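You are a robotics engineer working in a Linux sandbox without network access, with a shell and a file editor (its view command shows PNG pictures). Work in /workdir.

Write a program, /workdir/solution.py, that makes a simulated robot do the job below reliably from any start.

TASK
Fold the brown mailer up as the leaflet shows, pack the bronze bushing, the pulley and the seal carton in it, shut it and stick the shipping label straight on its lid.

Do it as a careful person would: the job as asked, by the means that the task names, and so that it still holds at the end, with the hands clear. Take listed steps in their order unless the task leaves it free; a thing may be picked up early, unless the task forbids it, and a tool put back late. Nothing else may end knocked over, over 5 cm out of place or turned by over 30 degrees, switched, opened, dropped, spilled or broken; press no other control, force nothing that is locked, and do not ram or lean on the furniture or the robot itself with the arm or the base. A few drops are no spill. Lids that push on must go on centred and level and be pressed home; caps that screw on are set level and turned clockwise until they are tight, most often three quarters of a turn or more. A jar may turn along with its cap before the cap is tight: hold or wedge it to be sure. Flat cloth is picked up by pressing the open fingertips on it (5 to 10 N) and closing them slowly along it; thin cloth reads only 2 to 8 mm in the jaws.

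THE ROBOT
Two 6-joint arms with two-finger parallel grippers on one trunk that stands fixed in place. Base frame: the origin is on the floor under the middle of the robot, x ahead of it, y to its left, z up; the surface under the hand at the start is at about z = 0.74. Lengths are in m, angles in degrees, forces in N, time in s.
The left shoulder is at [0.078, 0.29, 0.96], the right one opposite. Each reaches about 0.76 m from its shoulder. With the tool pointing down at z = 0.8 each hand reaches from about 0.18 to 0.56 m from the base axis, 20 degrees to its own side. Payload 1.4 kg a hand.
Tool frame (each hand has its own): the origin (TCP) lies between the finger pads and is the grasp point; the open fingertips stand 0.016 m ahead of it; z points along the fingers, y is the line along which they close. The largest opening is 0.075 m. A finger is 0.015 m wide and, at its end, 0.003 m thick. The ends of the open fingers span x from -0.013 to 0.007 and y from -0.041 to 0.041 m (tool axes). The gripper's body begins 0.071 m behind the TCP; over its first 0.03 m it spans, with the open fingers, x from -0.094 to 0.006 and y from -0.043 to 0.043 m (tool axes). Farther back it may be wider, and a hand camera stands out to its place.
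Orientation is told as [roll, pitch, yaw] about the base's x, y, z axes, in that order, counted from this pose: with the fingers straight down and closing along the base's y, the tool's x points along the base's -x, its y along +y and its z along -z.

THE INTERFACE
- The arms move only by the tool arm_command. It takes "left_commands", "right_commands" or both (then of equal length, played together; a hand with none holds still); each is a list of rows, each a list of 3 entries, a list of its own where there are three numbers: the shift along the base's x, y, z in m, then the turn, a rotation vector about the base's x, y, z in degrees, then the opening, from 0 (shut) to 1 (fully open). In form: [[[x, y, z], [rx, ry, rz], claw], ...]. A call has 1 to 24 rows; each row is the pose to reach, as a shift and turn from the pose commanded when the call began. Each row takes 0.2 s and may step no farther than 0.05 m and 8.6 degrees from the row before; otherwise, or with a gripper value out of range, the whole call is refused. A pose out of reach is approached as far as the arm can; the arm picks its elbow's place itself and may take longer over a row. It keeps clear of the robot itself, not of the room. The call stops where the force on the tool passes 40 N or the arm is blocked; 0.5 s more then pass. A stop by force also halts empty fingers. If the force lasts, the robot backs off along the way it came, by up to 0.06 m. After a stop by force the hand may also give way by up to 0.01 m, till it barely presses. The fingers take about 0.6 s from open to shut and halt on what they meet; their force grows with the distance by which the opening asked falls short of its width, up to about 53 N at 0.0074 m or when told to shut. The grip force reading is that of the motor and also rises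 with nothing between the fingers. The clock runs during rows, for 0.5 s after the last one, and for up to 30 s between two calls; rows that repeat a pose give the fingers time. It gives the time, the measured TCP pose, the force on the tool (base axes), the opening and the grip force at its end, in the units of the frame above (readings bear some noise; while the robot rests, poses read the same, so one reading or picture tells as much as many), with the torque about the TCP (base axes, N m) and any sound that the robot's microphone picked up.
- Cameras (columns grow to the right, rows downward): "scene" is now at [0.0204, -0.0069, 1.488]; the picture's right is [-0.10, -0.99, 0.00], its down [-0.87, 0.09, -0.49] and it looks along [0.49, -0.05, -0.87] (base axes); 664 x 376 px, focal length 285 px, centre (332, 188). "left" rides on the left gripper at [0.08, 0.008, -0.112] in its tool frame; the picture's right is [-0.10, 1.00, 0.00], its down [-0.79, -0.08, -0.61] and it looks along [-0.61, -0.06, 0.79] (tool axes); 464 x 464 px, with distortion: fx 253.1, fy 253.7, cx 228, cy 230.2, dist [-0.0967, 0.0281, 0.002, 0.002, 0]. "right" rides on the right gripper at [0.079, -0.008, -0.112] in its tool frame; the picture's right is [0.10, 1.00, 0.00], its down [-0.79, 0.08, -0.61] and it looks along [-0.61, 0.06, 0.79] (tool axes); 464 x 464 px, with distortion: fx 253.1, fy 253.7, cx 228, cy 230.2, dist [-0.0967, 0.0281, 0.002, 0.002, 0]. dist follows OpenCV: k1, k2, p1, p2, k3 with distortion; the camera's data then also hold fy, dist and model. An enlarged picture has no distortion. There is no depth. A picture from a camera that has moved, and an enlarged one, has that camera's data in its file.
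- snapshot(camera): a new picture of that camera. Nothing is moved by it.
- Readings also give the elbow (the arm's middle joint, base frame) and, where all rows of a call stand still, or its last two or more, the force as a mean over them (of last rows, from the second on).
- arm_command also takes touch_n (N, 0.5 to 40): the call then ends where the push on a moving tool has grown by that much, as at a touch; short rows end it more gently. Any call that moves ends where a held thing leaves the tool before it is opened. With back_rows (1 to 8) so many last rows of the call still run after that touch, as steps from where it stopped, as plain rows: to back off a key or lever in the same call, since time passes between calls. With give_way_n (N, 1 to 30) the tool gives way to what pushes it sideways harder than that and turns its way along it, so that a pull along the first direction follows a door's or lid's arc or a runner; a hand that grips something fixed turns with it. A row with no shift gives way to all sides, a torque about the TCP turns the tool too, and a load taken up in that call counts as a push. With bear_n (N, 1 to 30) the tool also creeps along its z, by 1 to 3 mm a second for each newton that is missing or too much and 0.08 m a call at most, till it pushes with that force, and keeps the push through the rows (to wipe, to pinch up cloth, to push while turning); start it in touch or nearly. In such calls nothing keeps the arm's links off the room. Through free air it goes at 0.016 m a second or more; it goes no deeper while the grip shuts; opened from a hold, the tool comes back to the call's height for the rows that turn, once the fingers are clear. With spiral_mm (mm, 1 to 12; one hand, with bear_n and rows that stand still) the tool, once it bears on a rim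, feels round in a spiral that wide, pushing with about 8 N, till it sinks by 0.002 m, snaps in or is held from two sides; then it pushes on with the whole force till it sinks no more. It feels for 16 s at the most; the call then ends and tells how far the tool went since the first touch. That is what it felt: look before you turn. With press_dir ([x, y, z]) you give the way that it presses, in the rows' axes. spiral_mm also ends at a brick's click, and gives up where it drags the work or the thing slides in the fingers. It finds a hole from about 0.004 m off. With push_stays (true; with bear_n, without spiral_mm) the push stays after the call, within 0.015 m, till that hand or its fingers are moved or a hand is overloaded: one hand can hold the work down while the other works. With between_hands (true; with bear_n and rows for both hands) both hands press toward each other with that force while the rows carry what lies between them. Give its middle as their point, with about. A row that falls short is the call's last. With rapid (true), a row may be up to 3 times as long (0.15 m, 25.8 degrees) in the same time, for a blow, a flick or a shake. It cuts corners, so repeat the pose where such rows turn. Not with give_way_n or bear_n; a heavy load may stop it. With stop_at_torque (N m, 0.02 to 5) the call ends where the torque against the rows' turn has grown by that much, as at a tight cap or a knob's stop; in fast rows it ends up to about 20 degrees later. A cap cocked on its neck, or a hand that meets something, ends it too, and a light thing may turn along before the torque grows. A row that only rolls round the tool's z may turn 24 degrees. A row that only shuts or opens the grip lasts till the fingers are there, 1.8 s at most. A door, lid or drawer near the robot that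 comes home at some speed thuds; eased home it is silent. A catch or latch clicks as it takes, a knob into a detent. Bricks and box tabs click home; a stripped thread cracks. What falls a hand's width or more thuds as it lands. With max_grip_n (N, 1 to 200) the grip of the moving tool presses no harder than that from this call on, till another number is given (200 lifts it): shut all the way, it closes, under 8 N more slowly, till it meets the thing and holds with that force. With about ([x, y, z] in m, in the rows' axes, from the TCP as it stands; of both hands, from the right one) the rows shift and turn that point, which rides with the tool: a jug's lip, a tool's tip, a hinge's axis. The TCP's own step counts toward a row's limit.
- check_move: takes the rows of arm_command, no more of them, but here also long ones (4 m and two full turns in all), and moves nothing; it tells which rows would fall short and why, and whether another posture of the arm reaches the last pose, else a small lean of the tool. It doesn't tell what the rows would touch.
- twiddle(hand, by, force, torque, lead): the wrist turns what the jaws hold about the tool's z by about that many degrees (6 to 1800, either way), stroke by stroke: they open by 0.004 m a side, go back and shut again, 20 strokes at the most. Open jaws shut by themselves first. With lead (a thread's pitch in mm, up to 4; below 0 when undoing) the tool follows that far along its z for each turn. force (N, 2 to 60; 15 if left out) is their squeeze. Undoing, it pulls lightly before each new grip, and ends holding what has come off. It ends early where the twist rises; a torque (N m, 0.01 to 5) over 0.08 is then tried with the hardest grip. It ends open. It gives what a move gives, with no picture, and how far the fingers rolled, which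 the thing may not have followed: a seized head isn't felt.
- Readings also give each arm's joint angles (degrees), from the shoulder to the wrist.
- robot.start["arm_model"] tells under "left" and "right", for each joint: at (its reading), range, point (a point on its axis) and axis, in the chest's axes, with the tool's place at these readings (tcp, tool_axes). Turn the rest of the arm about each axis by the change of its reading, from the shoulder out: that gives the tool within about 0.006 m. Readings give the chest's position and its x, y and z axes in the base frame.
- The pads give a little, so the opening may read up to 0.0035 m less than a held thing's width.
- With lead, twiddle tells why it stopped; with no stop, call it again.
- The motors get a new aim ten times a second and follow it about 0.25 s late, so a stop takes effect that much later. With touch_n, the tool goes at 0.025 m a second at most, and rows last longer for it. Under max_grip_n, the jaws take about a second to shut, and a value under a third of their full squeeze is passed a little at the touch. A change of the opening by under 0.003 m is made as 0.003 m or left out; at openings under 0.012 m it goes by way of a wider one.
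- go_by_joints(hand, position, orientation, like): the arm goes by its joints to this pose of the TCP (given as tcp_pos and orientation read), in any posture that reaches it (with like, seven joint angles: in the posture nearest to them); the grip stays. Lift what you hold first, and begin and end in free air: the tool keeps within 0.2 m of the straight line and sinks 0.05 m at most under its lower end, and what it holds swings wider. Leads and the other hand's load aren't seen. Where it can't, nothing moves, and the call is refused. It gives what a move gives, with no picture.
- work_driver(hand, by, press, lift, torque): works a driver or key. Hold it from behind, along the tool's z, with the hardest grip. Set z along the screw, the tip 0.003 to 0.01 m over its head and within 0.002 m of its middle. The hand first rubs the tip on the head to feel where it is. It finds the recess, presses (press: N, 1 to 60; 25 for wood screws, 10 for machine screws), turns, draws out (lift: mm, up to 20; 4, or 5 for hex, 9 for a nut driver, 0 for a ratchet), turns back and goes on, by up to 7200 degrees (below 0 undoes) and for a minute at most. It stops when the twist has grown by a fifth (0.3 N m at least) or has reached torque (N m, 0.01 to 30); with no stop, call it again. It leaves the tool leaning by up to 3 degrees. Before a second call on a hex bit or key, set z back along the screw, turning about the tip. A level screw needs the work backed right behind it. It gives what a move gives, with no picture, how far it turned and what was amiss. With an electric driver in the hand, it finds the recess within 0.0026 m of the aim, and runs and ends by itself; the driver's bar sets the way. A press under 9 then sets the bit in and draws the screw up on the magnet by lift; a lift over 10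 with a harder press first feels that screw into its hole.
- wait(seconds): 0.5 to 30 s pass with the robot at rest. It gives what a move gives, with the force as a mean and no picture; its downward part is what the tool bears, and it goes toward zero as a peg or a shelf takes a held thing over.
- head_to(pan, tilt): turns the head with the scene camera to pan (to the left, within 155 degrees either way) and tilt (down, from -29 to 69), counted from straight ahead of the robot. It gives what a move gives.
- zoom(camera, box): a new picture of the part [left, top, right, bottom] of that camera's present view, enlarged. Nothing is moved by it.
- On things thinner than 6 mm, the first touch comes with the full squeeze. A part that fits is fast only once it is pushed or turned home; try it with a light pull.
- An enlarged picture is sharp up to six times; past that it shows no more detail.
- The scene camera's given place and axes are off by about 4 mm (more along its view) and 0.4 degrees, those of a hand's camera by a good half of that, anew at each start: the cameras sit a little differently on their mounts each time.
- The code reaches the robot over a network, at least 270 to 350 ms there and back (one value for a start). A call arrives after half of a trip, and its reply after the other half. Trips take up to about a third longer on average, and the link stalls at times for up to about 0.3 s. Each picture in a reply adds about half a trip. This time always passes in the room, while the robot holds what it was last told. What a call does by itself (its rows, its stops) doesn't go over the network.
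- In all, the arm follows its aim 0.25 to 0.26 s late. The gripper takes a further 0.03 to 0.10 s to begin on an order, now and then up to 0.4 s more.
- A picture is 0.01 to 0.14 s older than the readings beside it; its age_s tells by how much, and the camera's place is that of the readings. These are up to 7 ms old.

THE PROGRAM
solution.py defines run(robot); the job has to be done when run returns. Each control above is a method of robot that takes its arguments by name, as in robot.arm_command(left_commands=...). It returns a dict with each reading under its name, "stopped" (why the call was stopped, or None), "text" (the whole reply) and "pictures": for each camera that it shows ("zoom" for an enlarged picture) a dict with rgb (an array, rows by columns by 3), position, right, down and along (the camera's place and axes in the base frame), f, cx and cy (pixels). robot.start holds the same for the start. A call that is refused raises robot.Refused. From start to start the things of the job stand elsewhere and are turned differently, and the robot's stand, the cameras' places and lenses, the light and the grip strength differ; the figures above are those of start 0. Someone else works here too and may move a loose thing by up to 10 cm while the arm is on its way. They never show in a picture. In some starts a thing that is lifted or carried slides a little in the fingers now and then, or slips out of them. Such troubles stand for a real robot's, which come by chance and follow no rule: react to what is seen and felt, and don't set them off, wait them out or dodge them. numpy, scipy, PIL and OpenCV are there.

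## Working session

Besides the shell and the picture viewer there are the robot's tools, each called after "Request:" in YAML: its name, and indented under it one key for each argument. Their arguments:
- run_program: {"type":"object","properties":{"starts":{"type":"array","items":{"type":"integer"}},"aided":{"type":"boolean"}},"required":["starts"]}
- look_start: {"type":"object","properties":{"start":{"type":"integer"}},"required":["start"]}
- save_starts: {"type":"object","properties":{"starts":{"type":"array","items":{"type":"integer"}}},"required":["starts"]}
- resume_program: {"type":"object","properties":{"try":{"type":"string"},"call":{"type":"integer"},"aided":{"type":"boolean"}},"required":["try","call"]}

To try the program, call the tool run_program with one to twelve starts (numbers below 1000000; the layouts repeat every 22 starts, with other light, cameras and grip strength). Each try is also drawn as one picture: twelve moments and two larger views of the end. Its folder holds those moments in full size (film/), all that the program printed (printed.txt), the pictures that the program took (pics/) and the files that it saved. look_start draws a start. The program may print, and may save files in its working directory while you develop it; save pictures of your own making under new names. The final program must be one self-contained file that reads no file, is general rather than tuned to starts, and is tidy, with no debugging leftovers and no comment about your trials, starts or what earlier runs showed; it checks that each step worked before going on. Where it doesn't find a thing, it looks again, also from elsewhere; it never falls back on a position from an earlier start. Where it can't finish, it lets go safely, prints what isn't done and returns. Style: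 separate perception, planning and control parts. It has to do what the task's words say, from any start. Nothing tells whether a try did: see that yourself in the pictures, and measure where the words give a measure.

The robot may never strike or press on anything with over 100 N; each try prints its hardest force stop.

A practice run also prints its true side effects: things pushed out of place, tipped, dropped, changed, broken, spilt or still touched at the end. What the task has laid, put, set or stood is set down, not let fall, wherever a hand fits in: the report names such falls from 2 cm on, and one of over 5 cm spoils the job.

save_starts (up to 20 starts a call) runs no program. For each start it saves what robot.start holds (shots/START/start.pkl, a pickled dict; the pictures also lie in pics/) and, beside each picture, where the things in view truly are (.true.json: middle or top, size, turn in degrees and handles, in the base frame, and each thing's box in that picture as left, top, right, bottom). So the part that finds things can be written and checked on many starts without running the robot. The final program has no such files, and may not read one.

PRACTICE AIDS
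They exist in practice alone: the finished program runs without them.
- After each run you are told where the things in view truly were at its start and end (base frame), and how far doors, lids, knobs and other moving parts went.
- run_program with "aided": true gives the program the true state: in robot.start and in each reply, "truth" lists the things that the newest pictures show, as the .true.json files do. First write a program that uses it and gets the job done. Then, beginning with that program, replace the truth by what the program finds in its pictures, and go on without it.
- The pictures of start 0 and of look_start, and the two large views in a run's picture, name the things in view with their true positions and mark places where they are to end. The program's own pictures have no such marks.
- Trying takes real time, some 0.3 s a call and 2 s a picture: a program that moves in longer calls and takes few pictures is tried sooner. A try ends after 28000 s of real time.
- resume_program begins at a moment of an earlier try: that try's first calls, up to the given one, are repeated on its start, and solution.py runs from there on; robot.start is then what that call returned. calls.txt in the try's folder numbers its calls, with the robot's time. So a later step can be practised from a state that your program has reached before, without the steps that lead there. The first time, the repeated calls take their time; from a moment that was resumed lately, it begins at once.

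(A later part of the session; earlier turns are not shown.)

```bash
cd /workdir && cat dev/x.py | head -230
```

```text
def finger_aim(place, axes, width, side):
    "middle of the fingertips when the finger on the given side has its pad's tip at a place"
    return place - axes[:, 1] * np.sign(axes[:, 1] @ side) * width / 2
def reach_to(job, hand, tip, axes, width=0.0, up=0.08):
    job.rig.swing({hand: Aim(tip + up * UP, axes, width)})
def press(job, hand, tip, axes, force, up=0.08):
    rig = job.rig
    reach_to(job, hand, tip, axes, None if False else 0.0, up); rig.move(hand, Aim(tip + 6 * MM * UP), hold=2); rig.settle(hand)
    rig.move(hand, Aim(tip), Aim(push=-force * UP), step=3 * MM, hold=1)
def let_go(job, hand, up=0.08, away=None):
    aim = job.rig.arms[hand].aim(); job.rig.move(hand, Aim(), Aim(aim.tip + (up * UP if away is None else away)))
def pinch_lift(job, hand, hinge, out, length, cam, tilt=42, pitch=0, grip=12, force=22, gap=7, inward=0):
    rig, M = job.rig, job.mailer; o = M.way(*out, 0); axis = np.cross(o, UP); w0 = min(JAW_SPAN, (length + 2 * gap) * MM)
    place = M.at(*hinge, 2.8) - o * (w0 - length * MM) / 2
    base = leaning(M.way(*cam, 0), pitch, M.way(*cam, 0))
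    def at(a, w, p, **k): R = turn(axis, a) @ base; return Aim(finger_aim(p, R, w, -o), R, **k)
    rig.swing({hand: at(-3, w0, place + 0.07 * UP, width=w0)})
    rig.move(hand, at(-3, w0, place + 0.006 * UP), hold=2); rig.settle(hand); show(hand, 'hover')
    down = -force * UP
    rig.move(hand, at(-3, w0, place), Aim(push=down), step=3 * MM, hold=1); show(hand, 'pressed')
    rig.move(hand, Aim(width=0.02, push=down), hold=6, max_grip_n=grip); w = rig.arms[hand].width; place = place + o * (w0 - w) / 2; show(hand, 'pinched')
    rig.move(hand, *[at(a, w, place, push=down - inward * o) for a in np.linspace(0, tilt, 6)], spin=8, hold=1); ang('lifted'); show(hand)
    peek(hinge[0], hinge[1], 20, 0.12)
    rig.move(hand, Aim(width=JAW_SPAN, push=down), hold=1, max_grip_n=200)
    rig.move(hand, at(tilt, w, place + 0.01 * UP), at(10, w, place + 0.07 * UP)); ang('rest')
def relook(job, shift=0.008, r=0.26, **folds):
    job.belief.expect_place(shift, 3)
    for k, (a, s) in folds.items(): job.belief.expect_fold(k.replace('_', ' '), s, a)
    return job.eyes.update([peek(0, 40, 30, r)], reaches=(12, 8, 5, 3, 2))
def true_place(job, off=(0.009, 0.001)):
    m = Dev.truth['brown mailer']; job.belief.mean[[0, 1, 5]] = m['centre'][0] + off[0], m['centre'][1] + off[1], m['yaw'] * DEG; return job.mailer
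def now(name): return Dev.now.get(name, np.nan)
def true_things(job):
    b = []
    for n in ('bronze bushing', 'pulley', 'seal carton'):
        b.append(np.r_[Dev.truth[n]['centre'][:2], TABLE_Z, 0.03])
    f = Dev.truth['label feeder']; R = turn(UP, f['yaw'])
    for x in (-.04, 0, .04):
        for y in (-.07, -.04, 0, .04): b.append(np.r_[R @ [x, y, 0] + np.r_[f['centre'][:2], TABLE_Z + 0.052], 0.03])
    job.planner.things = np.array(b)
def set_folds(job, **k):
    for n, a in k.items(): job.belief.expect_fold(n.replace('_', ' '), 2, a)
def true_folds(job):
    for n, a in Dev.now.items():
        if n in CREASES: job.belief.expect_fold(n, 1.0, a)
def tell(job, aims, tag=''):
    M = job.mailer
    for a in aims:
        w = -M.axes.T @ a.axes[:, 2]; c = M.axes.T @ a.axes[:, 0]
        log('     ', tag, (M.axes.T @ (a.tip - M.origin) * 1e3).round(), 'lean %.0f to %.0f' % (np.degrees(np.arccos(w[2])), np.degrees(np.arctan2(w[1], w[0]))), 'cam', c)
def wait(job, s):
    if 'DRY' not in globals(): job.rig.take(job.rig.robot.wait(seconds=s))
def arc_touches(M, crease, spot, angles, moment, also=lambda a: {}):
    P = PANELS[crease]; r = abs(np.cross(P.axis, np.r_[spot, 0] * MM - P.pivot)[2]); out = []
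    for a in angles:
        m = M.folded({crease: a, **also(a)})
        out.append(Touch(m.on_panel(crease, *spot, -1.4), [m], m.face(crease), moment(a) / r))
    return out
def touch_on(M, name, spot, folds, force=0):
    m = M.folded(folds); return Touch(m.on_panel(name, *spot, -1.4), [m], m.face(name), force)
def home(job):
    for h in HANDS: job.travel(h, ready_aim(h))
def idle(job,hand): return job.planner.swept(hand,[rest_aim(hand)])
def back_wall(job, hold_s=6, F=20):
    rig=job.rig; P=job.planner; M=job.mailer; X=-60; t0=M.angles['tuck flap']; soft={'left lid wing':25,'left back ear':25}
    T=[Touch(M.at(-90,262,6),[M],back=0.05),Touch(M.at(-90,262,6),[M]),Touch(M.at(-64,260,6),[M])]
    T+=[touch_on(M,'tuck flap',(X,252),{'back wall':a,'lid':.45*a,'tuck flap':t0+a,**soft},0.3) for a in (10,20,30)]
    T+=[touch_on(M,'lid',(X-10,165),{'back wall':42,'lid':12,**soft},0.7)]
    T+=arc_touches(M,'back wall',(-72,106),[55,70,90,110,130,140,150,158],lambda a:0.003*(0.45*a+3),lambda a:{'lid':min(0,90-a),'tuck flap':t0,**(soft if a<120 else {})})
    c,aims=P.stroke('left',T,idle(job,'right')); log('stroke',c); tell(job,aims[::4]+aims[-1:])
    c,hold=P.hold('right',[M.at(x,-24,2.8) for x in (-20,0,20)],F,[M,M.folded({'back wall':160,'lid':-58,'tuck flap':t0})],P.swept('left',aims[7:])); log('hold',c); tell(job,[hold]); why(job,'right',hold,[M],P.swept('left',aims))
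    job.hold_down('right',hold,F)
    h='left'; job.travel(h,aims[0]); rig.approach(h,aims[1]); show(h); mark('ready1')
    rig.move(h,*aims[2:7],step=10*MM); ang(); off=lead(job,h,aims[7:12]); crease_wall(job,h,'back wall',aims[12:],T[12:],off,hold_s); peek(0,30,50,.18)
    rig.move(h,*[a._replace(push=NO_PUSH) for a in aims[:6:-1]],step=15*MM); ang()
    set_folds(job,back_wall=90,lid=-30,left_back_ear=-44,right_back_ear=-44)
    a=rig.arms[h].aim(); rig.move(h,Aim(a.tip+M.way(-.07,0,0.01))); ang()
    job.let_go('right'); home(job); ang()
    relook(job,shift=.012,back_wall=(90,6),lid=(-30,8),left_back_ear=(-44,4),right_back_ear=(-44,4),tuck_flap=(20,5)); mark('back')
def front_wall(job, hold_s=5, X=10, F=22):
    rig=job.rig; P=job.planner; M=job.mailer; a0=M.angles['front wall']
    T=arc_touches(M,'front wall',(X,-103),[30,45,60,75,90,110,130,140,150,158],lambda a:0.003*(0.45*a+3),lambda a:{n:np.interp(a,[134,160],[0,-75]) for n in ('left front ear','right front ear')})
    T[:3]=[t._replace(mailers=[M.folded({'front wall':a})]) for t,a in zip(T,(50,62,72))]
    edge=51.7+63*cos(a0)
    T=[Touch(M.at(X,-edge-12,7),[M],back=0.05),Touch(M.at(X,-edge-12,7),[M]),Touch(M.at(X,-edge+10,8),[M.folded({'front wall':40})],M.way(0,1,0),0.5)]+T
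    c,aims=P.stroke('right',T,idle(job,'left')); log('stroke',c)
    c,hold=P.hold('left',[M.at(x,y,2.8) for x in (-70,-58) for y in (24,31)],F,[t.mailers[0] for t in T[6:]],P.swept('right',aims)); log('hold',c); tell(job,[hold])
    c,aims=P.stroke('right',T,P.swept('left',[hold])); log('stroke',c); tell(job,aims[::3])
    why(job,'left',hold,[t.mailers[0] for t in T],P.swept('right',aims)); job.hold_down('left',hold,F); ang('held')
    h='right'; job.travel(h,aims[0]); rig.approach(h,aims[1]); show(h); mark('ready2')
    rig.move(h,aims[2],step=8*MM,hold=2); ang(); show(h); rig.move(h,*aims[3:5],step=8*MM); ang(); show(h)
    off=lead(job,h,aims[5:10]); crease_wall(job,h,'front wall',aims[10:],T[10:],off,hold_s); peek(0,0,30,.15)
    rig.move(h,*[a._replace(push=NO_PUSH) for a in aims[:4:-1]],step=15*MM); a=rig.arms[h].aim(); rig.move(h,Aim(a.tip-0.06*a.axes[:,2])); ang()
    set_folds(job,front_wall=90,left_front_ear=-44,right_front_ear=-44); job.let_go('left'); home(job)
    ang(); relook(job,shift=.012,front_wall=(90,6),back_wall=(90,5),left_front_ear=(-44,4),right_front_ear=(-44,4)); mark('front')
def coming(touch, far=0.07): return [touch._replace(back=far*k, force=0) for k in (1, .65, .35, .15)]
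def ear_touches(M, side, end, top=168, r=36):
    sx = -1 if side == 'left' else 1; sy = -1 if end == 'front' else 1; name = '%s %s ear' % (side, end); a0 = M.angles[name]; wall=end+' wall'; T=[]
    for a,rr in ((a0-38,50),(a0-22,42)):
        t = touch_on(M, name, (sx * (90 + rr), sy * (51.7 + 17)), {name:a}); T.append(t._replace(mailers=[M,M.folded({name:a0-(10 if rr>45 else 0),wall:M.angles[wall]-4})]))
    for a in np.linspace(a0-4, top, int((top - a0) / 15) + 2):
        t = touch_on(M, name, (sx * (90 + r), sy * (51.7 + np.interp(a,[0,90,150],[17,30,20]))), {name:a}, (0.45 * max(a, 0) + 6) / r * (a>a0))
        ear = a + np.interp(a,[0,70],[25,0])
        T.append(t._replace(mailers=[M.folded({name:ear}), M.folded({name:ear, wall:np.interp(a,[0,50,110,150],[M.angles[wall],93,93,78])})][:1+(a>0)]))
    return name, coming(T[0]) + T
def why(job, hand, aim, mailers, others=None):
    "what limits a pose"
    arm=job.rig.arms[hand]; q=arm.postures(aim.tip,aim.axes); B=arm.balls(q,aim.width or 0.0); n=len(hand_balls(0)); far=B[B[:,3]>2.5*MM]
    d={}
    for name in NAMES:
        v=min((m.distance(far[:n,:3],[name])-far[:n,3]).min() for m in mailers)
        if v<0.008: d[SHORT(name)]=round(v*1e3)
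    o=job.rig.arms[other(hand)].balls() if others is None else others
    log('      why',d,'margin %.0f'%arm.chain.margin(q),'body %.0f'%(room_to_body(B[:n+5]).min()*1e3),'arm %.0f'%(gap_between(B,o)*1e3),'table %.0f'%((far[:,2]-far[:,3]).min()*1e3-740),(q/DEG).round())
def limited(v, size): return v * min(1, size / max(np.linalg.norm(v), 1e-9))
def lead(job, hand, aims, offset=NO_PUSH, step=10*MM, limit=0.02, gain=0.7):
    for aim in aims:
        job.rig.move(hand, aim._replace(tip=aim.tip + offset), step=step, hold=1)
        miss = aim.tip - job.rig.arms[hand].pose()[0]; offset = limited(offset + gain * miss, limit)
        ang('miss %s' % (job.mailer.axes.T @ miss * 1e3).round())
    return offset
def fold_reached(job, hand, crease):
    "the angle at which the fingertips hold a panel, and how far from the crease they touch it"
    m = job.mailer.folded({crease: 0}); P = PANELS[crease]; R, s = m.frames[crease]
    tip, axes = job.rig.arms[hand].pose(); v = (tip - s) @ R - P.pivot
    out = np.cross(UP, P.axis); a = np.degrees(np.arctan2(v[2], v @ out)) % 360; r = np.hypot(v[2], v @ out)
    return round(a + np.degrees(0.007 / r)), round(r*1e3)
def crease_wall(job, hand, crease, aims, T, offset, hold_s):
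    rig = job.rig
    for a, t, f in zip(aims, T, (12, 18, 20)):
        offset = offset - t.toward * (offset @ t.toward)
        rig.move(hand, a._replace(tip=a.tip + offset, push=f * t.toward), step=8*MM, hold=2); ang((f, fold_reached(job, hand, crease)))
    for f in (24, 28, 32):
        wait(job, 2); ang((f, fold_reached(job, hand, crease))); show(hand)
        if fold_reached(job, hand, crease)[0] > 158: break
        rig.move(hand, Aim(push=f * t.toward), hold=1)
    wait(job, hold_s); ang((f, fold_reached(job, hand, crease)))
def nudge(job, h, wall, x, to, z=48, hold_s=0):
    rig=job.rig; P=job.planner; M=job.mailer; sy=-1 if wall=='front wall' else 1; a0=M.angles[wall]; s=np.sign(to-a0)
    T=[]
    for a in (a0-s*14, a0, (a0+to)/2, to):
        m=M.folded({wall:a}); T.append(Touch(m.on_panel(wall,x,sy*(51.7+z),-1.4*s), [M.folded({wall:min(a,a0) if s<0 else max(a,a0)})], s*m.face(wall), 1.0*(a==to)))
    T=coming(T[0],.05)+T
    c,aims=P.stroke(h,T); log('nudge',c); tell(job,aims[4:5])
    job.travel(h,aims[0]); rig.move(h,*aims[1:4]); rig.approach(h,aims[4]); rig.move(h,*aims[5:],step=5*MM,hold=2); ang('nudged'); show(h)
    if hold_s: wait(job,hold_s)
    rig.move(h,*aims[5::-1],step=10*MM); true_folds(job); ang()
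def hold_for(job,o,x,F=15,others=None):
    M=job.mailer; c,hold=job.planner.hold(o,[M.at(x,y,2.8) for y in (-15,15)],F,[M],idle(job,other(o)) if others is None else others); log('hold',c); job.hold_down(o,hold,F)
def fold_ear(job, side, end, top=168, F=15, hold_s=0.5, keep=False):
    rig=job.rig; P=job.planner; M=job.mailer; h=side; o=other(h); sx=1 if side=='left' else -1; wall=end+' wall'
    name,T=ear_touches(M,side,end,top=top)
    if not rig.arms[o].row.push.any():
        c,aims=P.stroke(h,T,idle(job,o))
        c,hold=P.hold(o,[M.at(sx*x,y,2.8) for x in (60,) for y in (-15,15)],F,[M],P.swept(h,aims)); log('hold',c); tell(job,[hold]); job.hold_down(o,hold,F)
    if M.angles[wall]>90: nudge(job,h,wall,-sx*55,74)
    if 'DRY' not in globals(): true_place(job)
    M=job.mailer; name,T=ear_touches(M,side,end,top=top); c,aims=P.stroke(h,T); log(name,'stroke',c); tell(job,aims[1::5]+aims[-1:])
    job.travel(h,aims[0]); rig.move(h,*aims[1:4]); rig.approach(h,aims[4]); show(h); ang()
    rig.move(h,*aims[5:12],step=10*MM,hold=1); ang(); show(h)
    rig.move(h,*aims[12:16],step=10*MM,hold=1); ang(); show(h)
    rig.move(h,*aims[16:],step=10*MM,hold=3); ang(); show(h)
    if hold_s: wait(job,hold_s)
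    rig.move(h,*[a._replace(push=NO_PUSH) for a in aims[:-8:-1]],step=12*MM,hold=1)
    a=rig.arms[h].aim(); rig.move(h,Aim(a.tip-0.07*a.axes[:,2])); true_folds(job); ang('rest'); mark(side+end)
    if 'DRY' in globals(): job.belief.expect_fold(name,1,92)
    if not keep: job.let_go(o)
def moved(M, xy, yaw):
    p=M.placement.copy(); p[:2]=xy; p[5]=yaw*DEG; return Mailer(p,[M.angles[n]*DEG for n in CREASES])
def shift_box(job, xy, yaw, hands=HANDS):
    rig=job.rig; P=job.planner; M=job.mailer.folded({'front wall':90}); sw=wrap(yaw-M.yaw); n=max(2,int(abs(sw)/10)+2)
    Ms=[moved(M,M.origin[:2]+s*(np.array(xy)-M.origin[:2]),M.yaw+s*sw) for s in np.linspace(0,1,n)]; opts=[]
    for h in hands:
        G=[(x,cam,lean) for x in (-40,-25,25,40) for cam in (-1,1) for lean in (-35,-20,0,20,35)]
        c=np.max([P.costs(h,np.array([m.at(x,-51.7,40) for x,_,_ in G]),np.array([m.tool((sin(l),0,cos(l)),(cam,0,0)) for _,cam,l in G]),0.04,[m],idle(job,other(h)))[0] for m in Ms],0)
        opts.append((c.min(),h,G[c.argmin()]))
    c,h,(x,cam,l)=min(opts); log('shift',c,h,x,cam,l)
    aims=[Aim(m.at(x,-51.7,40),m.tool((sin(l),0,cos(l)),(cam,0,0))) for m in Ms]
    job.travel(h,Aim(aims[0].tip-0.05*aims[0].axes[:,2],aims[0].axes,0.04)); rig.approach(h,aims[0]); show(h)
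    rig.move(h,Aim(width=0.0),hold=8,max_grip_n=15); show(h); ang('gripped')
    rig.move(h,*[a._replace(tip=a.tip+0.004*UP) for a in aims],aims[-1],hold=2); show(h); ang('moved')
    job.belief.expect_place(0.005,2,xy,yaw); set_folds(job,front_wall=88)
    rig.move(h,Aim(width=0.04),hold=2,max_grip_n=200); rig.move(h,Aim(aims[-1].tip-0.06*aims[-1].axes[:,2])); ang('free'); return h
def plan_pinch(job, crease, spots, out, length, tilts, hands=HANDS, force=22):
    P=job.planner; M=job.mailer; o=M.way(*out,0); axis=np.cross(o,UP); w=length*MM; opts=[]
    for h in hands:
        G=[(s,cam,p) for s in spots for cam in (-1,1) for p in range(-30,46,10)]
        base=np.array([leaning(cam*axis,p,cam*axis) for _,cam,p in G]); places=np.array([M.at(*s,2.8) for s,_,_ in G])
        def cost(a):
            R=turn(axis,a)@base; tips=places+(turn(axis,a)@o)*w/2+0.004*UP
            c,q=P.costs(h,tips,R,w+0.004,[M.folded({crease:a-3})],idle(job,other(h)))
            return c+[strain(CHAINS[h],j,-force*UP) if v<100 else 0 for v,j in zip(c,q)]
        c0=np.maximum(cost(0),cost(20))+np.array([(p/30)**2 for _,_,p in G])
        for t in tilts:
            c=np.maximum(c0,cost(t))+(max(tilts)-t)/6; opts.append((round(c.min(),1),h,t,G[c.argmin()]))
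    return sorted(opts)
def pinch_auto(job, crease, spots, out, length, tilts=(36,44,52), hands=HANDS, force=22, **k):
    c,h,t,(s,cam,p)=plan_pinch(job,crease,spots,out,length,tilts,hands,force)[0]; log('pinch',c,h,t,s,cam,p)
    pinch_lift(job,h,s,out,length,cam*np.cross([*out,0],UP)[:2],tilt=t,pitch=p,force=force,**k); job.belief.expect_fold(crease,4,0.5*(t-6)); return h
def chain(side,o,t,i): return {side+' outer wall':o,side+' wall top':t,side+' inner wall':i}
def roll_plan(job, side, h, others, y=-22):
    P=job.planner; M=job.mailer; sx=-1 if side=='left' else 1; name=side+' inner wall'; i0=M.angles[name]+M.angles[side+' wall top']
    edge=163+62.6*cos(i0); inward=M.way(-sx,0,0); start=Touch(M.at(sx*(edge+10),y,7),[M],inward)
    T=coming(start,0.05)[::2]+[start]
    T+=[Touch(M.at(sx*(edge-np.interp(i0,[12,25],[5,13])),y,7),[M.folded(chain(side,0,0,i0+8))],inward)]
    S=[(6,2,i0+8,45),(14,4,i0+10,45),(24,7,30,44),(36,10,32,41),(48,12,34,37),(60,14,36,32),(70,16,36,27),(80,19,36,22),(88,22,36,18)]
    for o,t,i,r in S:
        c=touch_on(M,name,(sx*(163+r),y),chain(side,o,t,i),40/r)
        T.append(c._replace(mailers=[M.folded(chain(side,o,t,i+np.interp(o,[6,40],[20,0])))]))
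    T[:7]=[t._replace(attitudes=ATTITUDES[ATTITUDES[:,:,2]@inward>sin(30)]) for t in T[:7]]
    A=np.array([M.tool((0,-sin(l),cos(l)),(0,cam,0)) for l in (0,7,14) for cam in (-1,1)])
    end=M.folded(chain(side,90,90,90)); ok=P.costs(h,np.tile(M.at(sx*90,y,24),(len(A),1)),A,0.016,[end],others)[0]
    T[-1]=T[-1]._replace(attitudes=A[ok<ok.min()+2])
    c,aims=P.stroke(h,T,others); log('roll',c,ok.min()); return c,aims
def roll(job, side, F=20, y=-22, grip=25):
    rig=job.rig; P=job.planner; M=job.mailer; h=side; o=other(h); sx=-1 if side=='left' else 1
    c,aims=roll_plan(job,side,h,idle(job,o),y); tell(job,aims[2::3]+aims[-1:]); A=aims[-1].axes
    def jaws(xi,z,xo,fx=0,fz=0): return Aim(M.at(sx*(xi+xo)/2,y,z),A,(xo-xi)*MM,M.way(sx*fx,0,fz))
    x0,_,z0=M.axes.T@(aims[-1].tip-M.origin)/MM*[sx,1,1]
    over=[jaws(x0,z0,x0+w,-1.5,-2) for w in (12,24,36)]
    press=[jaws(x,z,112,-1.5,fz) for x,z,fz in ((78,76,-4),(78,69,-5),(77,62,-5))]
    down=[jaws(x,z,xo,fx,fz) for x,z,xo,fx,fz in ((72,54,110,0,-3),(68,44,108,0,-2),(68,30,104,0,-1),(68,18,101,0,0),(68,9,100,0,0))]
    c,hold=P.hold(o,[M.at(-sx*x,v,2.8) for x in (50,) for v in (-15,15)],F,[M],P.swept(h,aims+over+press+down)); log('hold',c); tell(job,[hold]); job.hold_down(o,hold,F)
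    job.travel(h,aims[0]); rig.move(h,aims[1]); rig.approach(h,aims[2]); show(h); mark('entry')
    rig.move(h,aims[3],step=8*MM,hold=1); ang(); show(h)
    for part in (aims[4:5],aims[5:7],aims[7:10],aims[10:]): rig.move(h,*part,step=12*MM,hold=1); ang(); show(h)
    if 'DRY' not in globals() and now(side+' outer wall')<60: raise Failure('slipped')
    rig.move(h,*over,hold=1); ang('open'); show(h); mark('open')
    off=NO_PUSH
    for a in press: off=lead(job,h,[a],off,step=4*MM); show(h)
```

```bash
cd /workdir && cat dev/x.py | tail -n +231; for n in 18 22 24; do echo "#### e$n"; cat dev/e$n.py; done
```

```text
    def go(tag,*a,**k): rig.move(h,*a,may_slip=3,**k); ang(tag); show(h)
    for part in (down[:1],down[1:2],down[2:]): go('down',*part,step=6*MM,hold=1)
    mark('down'); go('in',jaws(76,8,98),step=4*MM,hold=1)
    go('shut',Aim(width=0.0),hold=7,max_grip_n=grip); mark('shut'); clicks=rig.clicks
    for g in (12,15,10):
        c=rig.arms[h].pose()[0]; c[2]=TABLE_Z+0.006
        go('open',Aim(width=0.02),Aim(c+0.022*UP),step=6*MM,hold=1,max_grip_n=200)
        go('grip',Aim(width=0.0),hold=7,max_grip_n=g); go('slide',Aim(c,push=-(2*g+2)*UP),Aim(),step=4*MM,hold=1)
        if rig.clicks>clicks: break
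    go('opened',Aim(width=0.03),hold=1,max_grip_n=200); go('out',jaws(74,95,104)); true_folds(job); job.let_go(o)
def resync(job,h):
    if 'DRY' in globals(): return
    a=job.rig.arms[h]; r=job.rig.take(job.rig.robot.wait(seconds=0.5)); q=a.joints.copy()
    job.rig.take(job.rig.robot.go_by_joints(hand=h,position=list(r[h+'_tcp_pos']),orientation=list(r[h+'_orientation']),like=list(r[h+'_joint angles']))); log('resync',(a.joints-q)/DEG); a.row=Row(q,q,a.row.width,NO_PUSH,np.zeros(6))
def wing_touches(M, side, r=42, Y=156):
    sx=-1 if side=='left' else 1; name=side+' lid wing'; a0=M.angles[name]; l0=M.angles['lid']; T=[]
    for a in (a0-40,a0-20): T.append(touch_on(M,name,(sx*(82+r),Y),{name:a})._replace(mailers=[M]))
    for a,l in [(a,np.interp(a-a0,[0,17,50,85,135],[l0,-20,-12,-12,-26])) for a in np.linspace(a0,135,9)]+[(150,-34),(163,-42),(172,-50),(172,-54)]:
        t=touch_on(M,name,(sx*(82+r),Y),{name:a,'lid':l},(0.5*max(a,0)+8)/r*(a>a0))
        T.append(t._replace(mailers=[M.folded({name:a+np.interp(a,[0,70],[25,0]),'lid':l})]))
    return name, coming(T[0])+T
def fold_wing(job, side, F=15, keep=False):
    rig=job.rig; P=job.planner; M=job.mailer; h=side; o=other(h); sx=1 if side=='left' else -1
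    name,T=wing_touches(M,side)
    if not rig.arms[o].row.push.any():
        c,aims=P.stroke(h,T,idle(job,o))
        c,hold=plan_wall_grip(job,o,[M],P.swept(h,aims)); tell(job,[hold]); grip_wall(job,o,hold)
    c,aims=P.stroke(h,T); log(name,'stroke',c); tell(job,aims[3:11]+aims[-1:])
    job.travel(h,aims[0]); rig.move(h,*aims[1:4]); rig.approach(h,aims[4]); show(h); ang()
    follow(job,h,[aims[5:7],aims[7:8],aims[8:10],aims[10:12],aims[12:15],aims[15:17],aims[17:]],limit=0.008)
    rig.move(h,*[a._replace(push=NO_PUSH) for a in aims[:-10:-1]],step=12*MM,hold=1)
    a=rig.arms[h].aim(); rig.move(h,Aim(a.tip-0.07*a.axes[:,2])); true_folds(job); ang('rest'); mark(side+'wing')
    if 'DRY' in globals(): job.belief.expect_fold(name,1,96)
    if not keep: release(job,o)
def crease_tuck(job, h, top=145, lid_to=-72, F=15, depth=24):
    rig=job.rig; P=job.planner; M=job.mailer; o=other(h); t0=M.angles['tuck flap']; l0=M.angles['lid']; sx=1 if h=='right' else -1
    Ms=[M.folded({'tuck flap':t0+s*(top-t0),'lid':l0+min(1,1.3*s)*(lid_to-l0)}) for s in np.linspace(0,1,9)]
    def grip(m,x,cam,l,back=0):
        R=m.frames['tuck flap'][0]; return Aim(m.on_panel('tuck flap',x,271.8-depth)+back*R@[sin(l),cos(l),0],tool_axes(-R@[sin(l),cos(l),0],R@[cam*cos(l),-cam*sin(l),0]))
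    G=[(sx*x,cam,sx*l) for x in (-15,0,20) for cam in (-1,1) for l in (30,38,45,52,60)]
    def best(others):
        C=np.array([P.costs(h,*map(np.array,zip(*[grip(m,*g,b)[:2] for g in G])),0.03 if m is Ms[0] else 0.006,[m],others)[0] for m,b in [(Ms[0],.035)]+[(m,0) for m in Ms+[M.folded({'tuck flap':0.53*(top-6),'lid':l0-3})]]]); c=C.max(0); g=G[c.argmin()]
        log('tuck',C[:,c.argmin()],g); return g,[grip(m,*g) for m in Ms]
    g,aims=best(idle(job,o))
    c,hold=plan_wall_grip(job,o,[M],P.swept(h,[a._replace(width=0.) for a in aims])); tell(job,[hold])
    g,aims=best(P.swept(o,[hold])); tell(job,aims[::4]); grip_wall(job,o,hold)
    job.travel(h,grip(Ms[0],*g,.035)._replace(width=0.04)); rig.approach(h,aims[0]); show(h)
    rig.move(h,Aim(width=0.0),hold=8,max_grip_n=25); show(h); ang('gripped')
    aims=[a._replace(push=-m.face('lid')*2.5*min(1,k/5)) for k,(a,m) in enumerate(zip(aims,Ms))]
    for part in (aims[1:4],aims[4:7],aims[7:]): rig.move(h,*part,hold=1,spin=7); ang(); show(h)
    peek(0,40,80,.17)
    m=M.folded({'tuck flap':0.53*(top-6),'lid':l0-3}); rig.move(h,*aims[7:5:-1],grip(m,*g),hold=1,spin=7); ang(); show(h)
    a=rig.arms[h].aim(); rig.move(h,Aim(width=0.03),hold=2,max_grip_n=200); rig.move(h,Aim(a.tip-0.05*a.axes[:,2])); true_folds(job); ang('rest')
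    if 'DRY' in globals(): set_folds(job,tuck_flap=74)
def plan_rim(job, hand, ys, F, mailers, others):
    P=job.planner; M=job.mailer; sx=1 if hand=='right' else -1
    G=[(y,out,along,cam) for y in ys for out in (22,30,38) for along in (-20,-10,0,10) for cam in (-1,1)]
    A=np.array([M.tool((sx*np.tan(out*DEG),np.tan(along*DEG),1),(0,cam,0)) for _,out,along,cam in G])
    tips=np.array([tips_for(Touch(M.at(sx*89.5,g[0],65.9),None,-UP),a) for g,a in zip(G,A)])
    c,q=P.costs(hand,tips,A,0.0,mailers,others); c=c+[strain(CHAINS[hand],j,-F*UP) if v<100 else 0 for v,j in zip(c,q)]
    k=c.argmin(); log('rim',round(c[k],1),G[k]); return c[k],Aim(tips[k],A[k],0.0)
def hold_rim(job, hand, aim, F):
    rig=job.rig; M=job.mailer; sx=1 if hand=='right' else -1
    job.travel(hand,aim._replace(tip=aim.tip-0.04*aim.axes[:,2]+0.01*UP)); rig.approach(hand,aim._replace(tip=aim.tip+5*MM*UP)); show(hand,'hover')
    rig.move(hand,Aim(aim.tip-3*MM*UP),step=4*MM,hold=1); show(hand,'touch')
    rig.move(hand,Aim(aim.tip,push=M.way(-0.15*sx*F,0,-F)),hold=1); show(hand,'press')
def shut_touches(M, x, r=38):
    l0,t0=M.angles['lid'],M.angles['tuck flap']
    S=[(l0,t0,0),(max(l0+12,5),t0+3,.5),(18,t0+9,1),(29,78,1.8),(38,89,2.4),(45,99,3),(50,108,3.3),(54,112,3.5),(59,112,3.5),(63,110,3.5)]
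    T=[]
    for l,t,f in S:
        c=touch_on(M,'tuck flap',(x,214.2+r),{'lid':l,'tuck flap':t},f); T.append(c._replace(mailers=[M.folded({'lid':l+4,'tuck flap':t+4})]))
    first=T[0]._replace(place=T[0].place-0.012*T[0].toward,mailers=[M])
    return coming(first,0.05)[::2]+[first]+T
def shut(job, h, F=12):
    rig=job.rig; P=job.planner; M=job.mailer; o=other(h); sx=1 if o=='right' else -1
    T=shut_touches(M,sx*20); c,aims=P.stroke(h,T,idle(job,o)); Ms=[t.mailers[0] for t in T[2::2]]+[M.folded({'lid':90,'tuck flap':92})]
    c,hold=plan_rim(job,o,(-30,-10,10),F,Ms,P.swept(h,aims))
    c,aims=P.stroke(h,T,P.swept(o,[hold])); log('shut',c); tell(job,aims[2::3]+aims[-1:])
    hold_rim(job,o,hold,F); job.travel(h,aims[0]); rig.move(h,aims[1]); rig.approach(h,aims[2]); show(h); mark('shutready')
    rig.move(h,*aims[3:6],step=10*MM,hold=1); ang(); show(h); off=NO_PUSH
    for a in aims[6:]: off=lead(job,h,[a],off); show(h)
    peek(0,0,50,.15); mark('entered')
    a=rig.arms[h].aim(); rig.move(h,Aim(a.tip+M.way(0,-.02,0)),Aim(a.tip+M.way(0,-.02,0)-0.05*a.axes[:,2]),step=8*MM,hold=2); ang('released'); peek(0,0,50,.15)
    set_folds(job,lid=66,tuck_flap=104); M=job.mailer
    T=[touch_on(M,'lid',(0,195),{'lid':l,'tuck flap':t},f) for l,t,f in ((55,104,0),(66,104,1),(78,99,3),(88,93,4),(90,92,8))]; T[0]=T[0]._replace(mailers=[M]); T=coming(T[0],.04)[::2]+T
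    c,aims=P.stroke(h,T); log('press',c); tell(job,aims[-1:]); job.travel(h,aims[0]); rig.move(h,*aims[1:4]); 
    for a in aims[4:]: rig.move(h,a,step=8*MM,hold=1); ang(); show(h)
    wait(job,2); ang(); job.let_go(h); ang('pressed'); job.let_go(o); ang(); set_folds(job,lid=88,tuck_flap=92)
def straddle(M, l, t, x, cam, side, nt=0, nl=0, r=None, s=54, back=0, width=None):
    r=np.interp(l,[0,30],[24,36]) if r is None else r
    m=M.folded({'lid':l,'tuck flap':t}); F=m.on_panel('tuck flap',x,214.2+r,-1.4); R=m.on_panel('lid',x,114.6+s,-1.4)
    least=np.interp(l,[0,30],[10,0])
    if R[2]<F[2]+0.058*sin(least): R=F+0.058*M.way(0,cos(least),sin(least))
    y=unit(R-F); X=M.way(1,0,0); z=np.cross(y,X); w=np.linalg.norm(R-F)
    if width: F=R-width*y; w=width
    A=tool_axes(z*cos(side)-X*sin(side),cam*(X*cos(side)+z*sin(side)))
    return Aim((F+R)/2-back*A[:,2],A,w,nt*m.face('tuck flap')+nl*m.face('lid')),m
def shut(job, hands=HANDS):
    rig=job.rig; P=job.planner; M=job.mailer; l0,t0=M.angles['lid'],M.angles['tuck flap']
    S=[(l0,t0,0,0),(max(l0+12,5),t0+3,.5,0),(18,t0+10,1,0),(29,80,2,0),(37,90,2.8,0),(44,100,3.2,1),(50,108,3.5,2.5),(54,112,3.5,3),(59,112,3.5,3),(64,110,3.5,3)]
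    G=[(h,x,cam,side) for h in hands for x in (0,) for cam in (-1,1) for side in (-20,-10,0,10,20)]
    def cost(g):
        A=[straddle(M,l0,t0,*g[1:],back=.025)]+[straddle(M,l,t,*g[1:]) for l,t,_,_ in S[::3]]
        return max(P.costs(g[0],a.tip[None]+0.004*UP,a.axes[None],a.width+.004,[m],idle(job,other(g[0])))[0][0] for a,m in A)+(g[3]/30)**2
    g=min(G,key=cost); h=g[0]; log('shut',g,cost(g)); aims=[straddle(M,l,t,*g[1:],nt,nl)[0] for l,t,nt,nl in S]; tell(job,aims[::3])
    job.travel(h,straddle(M,l0,t0,*g[1:],back=.025)[0]); rig.approach(h,straddle(M,l0,t0,*g[1:],back=.012)[0]); show(h); mark('shutready')
    rig.move(h,*aims[:2],step=10*MM,hold=1,may_slip=3); ang(); show(h)
    for a in aims[2:]: rig.move(h,a,step=8*MM,hold=1,may_slip=3); ang(); show(h)
    peek(0,0,50,.15); mark('entered')
    for l,nl in ((66,3),(76,4),(86,5),(91,8)): rig.move(h,straddle(M,l,105,*g[1:],0,nl,width=0.07,r=39-(l-64)*1.2)[0],step=8*MM,hold=1,may_slip=3); ang(); show(h)
    wait(job,2); ang(); job.let_go(h); ang('pressed'); set_folds(job,lid=88,tuck_flap=92)
def plan_wall_grip(job, h, mailers, others, F=10):
    M=job.mailer; sx=1 if h=='right' else -1
    G=[(sx*x,cam,sx*l,fw) for x in (28,45) for cam in (-1,1) for l in (0,12,24,36) for fw in (0,)]
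    tips=np.array([M.at(x,-51.7,40) for x,*_ in G]); A=np.array([M.tool((sin(l),0,cos(l)),(cam,0,0)) for _,cam,l,_ in G])
    c,q=job.planner.costs(h,tips,A,0.03,mailers,others); c=c+[strain(CHAINS[h],j,-F*UP) if v<100 else 0 for v,j in zip(c,q)]
    k=c.argmin(); log('grip',round(c[k],1),G[k]); return c[k],Aim(tips[k],A[k],0.004)
def grip_wall(job, h, aim, F=10):
    rig=job.rig
    job.travel(h,Aim(aim.tip-0.05*aim.axes[:,2],aim.axes,0.04)); rig.approach(h,aim._replace(width=0.04))
    rig.move(h,Aim(width=0.0),hold=8,max_grip_n=30); show(h); rig.move(h,Aim(push=-F*UP),hold=1); show(h); ang('gripped')
def release(job,h,width=0.04):
    rig=job.rig; a=rig.arms[h].aim(); rig.move(h,Aim()); rig.move(h,Aim(width=width),hold=2,max_grip_n=200); rig.move(h,Aim(a.tip-0.06*a.axes[:,2]))

def follow(job, hand, parts, offset=NO_PUSH, step=10*MM, limit=0.015, gain=0.7, **k):
    for part in parts:
        job.rig.move(hand, *[a._replace(tip=a.tip + offset) for a in part], step=step, hold=1, **k)
        miss = part[-1].tip - job.rig.arms[hand].pose()[0]; offset = limited(offset + gain * miss, limit)
        ang('miss %s' % (job.mailer.axes.T @ miss * 1e3).round())
    return offset
def true_item(name, off=(0.0095,0.001)):
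    t=Dev.truth[name]; return np.r_[np.array(t['centre'][:2])+off, TABLE_Z], t['yaw']
def pack(job, name, slots, h='left'):
    rig=job.rig; P=job.planner; M=job.mailer; p,yaw=true_item(name); size={'bronze bushing':.039,'pulley':.042,'seal carton':.04}[name]; z=2*MM
    P.things=P.things[np.linalg.norm(P.things[:,:2]-p[:2],axis=1)>0.02]
    def tips(place,A): return place+0.008*A[...,2]*[1,1,0]+UP*(z+0.007*np.abs(A[...,2,:1]))
    opts=[]
    for lean in (0,12,20,28,36,44,50):
      for ways,size in ([(np.arange(0,360,15),size)] if name!='seal carton' else [(yaw+np.array([0,180]),.04),(yaw+np.array([90,270]),.05)]):
        A=np.array([leaning((cos(w),sin(w)),lean,(cos(w),sin(w))) for w in ways]); S=tips(p,A)
        c1=np.maximum(P.costs(h,S+3*MM*UP,A,0.07,[M])[0],P.costs(h,S-0.08*A[...,2],A,0.07,[M])[0])
        if c1.min()>100: continue
        G=[(x,y,w) for x,y in slots for w in range(0,360,10)]
        B=np.array([leaning(M.way(cos(w),sin(w),0),lean,M.way(cos(w),sin(w),0)) for _,_,w in G]); T=tips(np.array([M.at(x,y,2.8) for x,y,_ in G]),B)
        c2=P.costs(h,T+2*MM*UP,B,size+0.004,[M])[0]; i,k=c1.argmin(),c2.argmin(); opts.append((c1[i]+c2[k]+(lean/8)**2,lean,c1[i],ways[i],G[k],Aim(S[i],A[i]),Aim(T[k],B[k],size+.004)))
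    o=min(opts,key=lambda o:o[0]); log('   ',np.array(o[:4]),o[4]); *_,slot,a,b=o; why(job,h,b,[M]); b=b._replace(width=None)
    job.travel(h,Aim(a.tip-0.08*a.axes[:,2],a.axes,JAW_SPAN)); rig.move(h,Aim(),hold=2); rig.view(h)
    rig.approach(h,a._replace(tip=a.tip+0.012*UP)); rig.move(h,a._replace(tip=a.tip-3*MM*UP,push=-2*UP),step=4*MM,hold=2); show(h)
    rig.move(h,Aim(width=0.0),hold=8,max_grip_n=10 if name=='seal carton' else 200); show(h); w=rig.arms[h].width
    rig.move(h,Aim(a.tip+0.01*UP),Aim(a.tip-0.08*a.axes[:,2]+0.02*UP),hold=1); show(h); rig.view(h)
    out=-b.axes[:,2]*[.5,.5,1]; out=out/out[2]
    job.travel(h,Aim(b.tip+0.1*out,b.axes,0.0)); rig.approach(h,b._replace(tip=b.tip+0.06*out)); show(h); rig.view(h)
    rig.move(h,b._replace(tip=b.tip+0.01*UP),hold=1); show(h); rig.move(h,b,step=4*MM,hold=1); show(h); ang()
    rig.move(h,Aim(width=w+0.009),hold=2,max_grip_n=200); show(h); rig.move(h,Aim(b.tip+0.1*out)); ang()
    t=Dev.truth[name]; m=Dev.truth['brown mailer']; log(name,t['centre'],t['yaw'],t['tilt'],M.axes.T@(np.array(t['centre'])-m['centre'])*1e3)
    P.things=np.vstack([P.things,np.r_[M.at(*slot[:2],2),0.008]]); return slot
def wing_touches(M, side):
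    sx=-1 if side=='left' else 1; name=side+' lid wing'; a0=M.angles[name]; l0=M.angles['lid']; T=[]
    steep=np.array([M.tool((sx*np.tan(u*DEG),np.tan(v*DEG),1),(-sx*cos(c),-sin(c),0)) for u in (8,12,16) for v in (0,4,8) for c in range(0,91,10)])
    def spot(a): return sx*(82+np.interp(a,[20,100],[30,41])),np.interp(a,[8,70],[137,160])
    for l in (min(l0,-10),(min(l0,-10)-10)/2): T.append(Touch(M.at(sx*113,64-70*sin(l),82),[M.folded({'lid':l})],M.way(0,-1,0),attitudes=steep))
    for a,l in [(a,np.interp(a-a0,[0,17,50,85,135],[-10,-13,-17,-22,-32])) for a in np.linspace(a0,135,9)]+[(150,-36),(163,-43),(172,-50),(172,-54)]:
        t=touch_on(M,name,spot(a),{name:a,'lid':l},(0.4*max(a,0)+30)/(abs(spot(a)[0])-82)*(a>a0))
        T.append(t._replace(mailers=[M.folded({name:a+np.interp(a,[0,70],[25,0]),'lid':l})],attitudes=steep if a<55 else None))
    return name, coming(T[0])+T
def straddle(M, l, t, x, cam, side, nt=0, nl=0, s=54, back=0):
    r=np.interp(l,[0,30,66,72,80,90],[24,36,35,26,12,-5])
    m=M.folded({'lid':l,'tuck flap':t}); F=m.on_panel('tuck flap',x,214.2+r,-1.4-np.interp(l,[70,78],[0,5])); R=m.on_panel('lid',x,114.6+s,-1.4)
    least=np.interp(l,[0,30,31],[10,0,-30])
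    if R[2]<F[2]+0.058*sin(least): R=F+0.058*M.way(0,cos(least),sin(least))
    y=unit(R-F); X=M.way(1,0,0); z=np.cross(y,X); w=np.linalg.norm(R-F)
    A=tool_axes(z*cos(side)-X*sin(side),cam*(X*cos(side)+z*sin(side)))
    return Aim((F+R)/2-back*A[:,2],A,w,nt*m.face('tuck flap')+nl*m.face('lid')),m
def shut(job, hands=HANDS):
    rig=job.rig; P=job.planner; M=job.mailer; l0,t0=M.angles['lid'],M.angles['tuck flap']
    S=[(l0,t0,0,0),(max(l0+12,-12),t0,.3,0),(5,t0+3,.5,0),(18,t0+8,1,0),(29,84,2,0),(37,92,2.8,0),(44,101,3.2,1),(50,108,3.5,2.5),(54,112,3.5,3),(59,112,3.5,3),(64,110,3.5,3),(69,106,3,4),(74,102,1,4.5),(82,97,0,5),(90,92,0,8)]
    G=[(h,x,cam,side) for h in hands for x in (0,) for cam in (-1,1) for side in (-20,-10,0,10,20)]
    def cost(g):
        A=[straddle(M,l0,t0,*g[1:],back=.025)]+[straddle(M,l,t,*g[1:]) for l,t,_,_ in S[::3]]
        return max(P.costs(g[0],a.tip[None]+0.004*UP,a.axes[None],a.width+.004,[m],idle(job,other(g[0])))[0][0] for a,m in A)+(g[3]/30)**2
    g=min(G,key=cost); h=g[0]; log('shut',g,cost(g)); aims=[straddle(M,l,t,*g[1:],nt,nl)[0] for l,t,nt,nl in S]; tell(job,aims[::3]); log([round(a.width*1e3) for a in aims])
    job.travel(h,straddle(M,l0,t0,*g[1:],back=.025)[0]); rig.approach(h,straddle(M,l0,t0,*g[1:],back=.012)[0]); show(h); mark('shutready')
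    rig.move(h,*aims[:3],step=10*MM,hold=1,may_slip=3); ang(); show(h)
    for a in aims[3:]: rig.move(h,a,step=8*MM,hold=1,may_slip=3); ang(); show(h)
    mark('entered'); wait(job,2); ang(); a=rig.arms[h].aim(); rig.move(h,Aim(),Aim(a.tip+0.008*UP),hold=2); ang('eased'); rig.move(h,Aim(a.tip+0.08*UP)); ang('pressed'); set_folds(job,lid=88,tuck_flap=92)
#### e18
def exp(job):
    rig=job.rig; true_things(job)
    if 'DRY' in globals(): job.belief.mean[[0,1,5]]=.39,.05,-60*DEG; rig.swing({h:ready_aim(h) for h in HANDS})
    else: job.place_blank(np.array([.39,.05])+.035*np.array([sin(60),cos(60)]),-60); ang(); mark('placed')
    pinch_lift(job,'left',(-30,214.2),(0,1),57.6,(-1,0),pitch=25,tilt=52); set_folds(job,tuck_flap=23); home(job); relook(job,tuck_flap=(23,5))
    pinch_lift(job,'left',(-40,-51.7),(0,-1),62.9,(-1,0),pitch=15); set_folds(job,front_wall=17); home(job); relook(job,front_wall=(17,5)); mark('pinched')
    back_wall(job)
    front_wall(job)
#### e22
def exp(job):
    true_things(job)
    shift_box(job,(.385,.135),-90); home(job); relook(job); mark('shifted')
    for side in HANDS:
        fold_ear(job,side,'back',keep=True)
        if 'DRY' in globals(): set_folds(job,back_wall=80)
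        fold_ear(job,side,'front')
        if 'DRY' in globals(): set_folds(job,front_wall=80)
        home(job); relook(job); mark(side+'ears')
#### e24
def exp(job):
    true_things(job)
    hold_for(job,'left',-60); nudge(job,'right','back wall',82,95,z=35); nudge(job,'right','front wall',35,92,z=45); job.let_go('left'); home(job)
    if 'DRY' in globals(): set_folds(job,back_wall=88,front_wall=88)
    relook(job); mark('trimmed')
    for side,sx in (('right',1),('left',-1)):
        pinch_auto(job,side+' inner wall',[(sx*163,-28),(sx*163,28)],(sx,0),62.6); home(job); relook(job,0.003); mark(side+'pinched')
        roll(job,side); set_folds(job,**{side+'_outer_wall':90,side+'_wall_top':89,side+'_inner_wall':91,side+'_front_ear':90,side+'_back_ear':90}); home(job); relook(job); mark(side+'rolled')
        if job.rig.clicks<(1 if side=='right' else 2) and 'DRY' not in globals(): break
```

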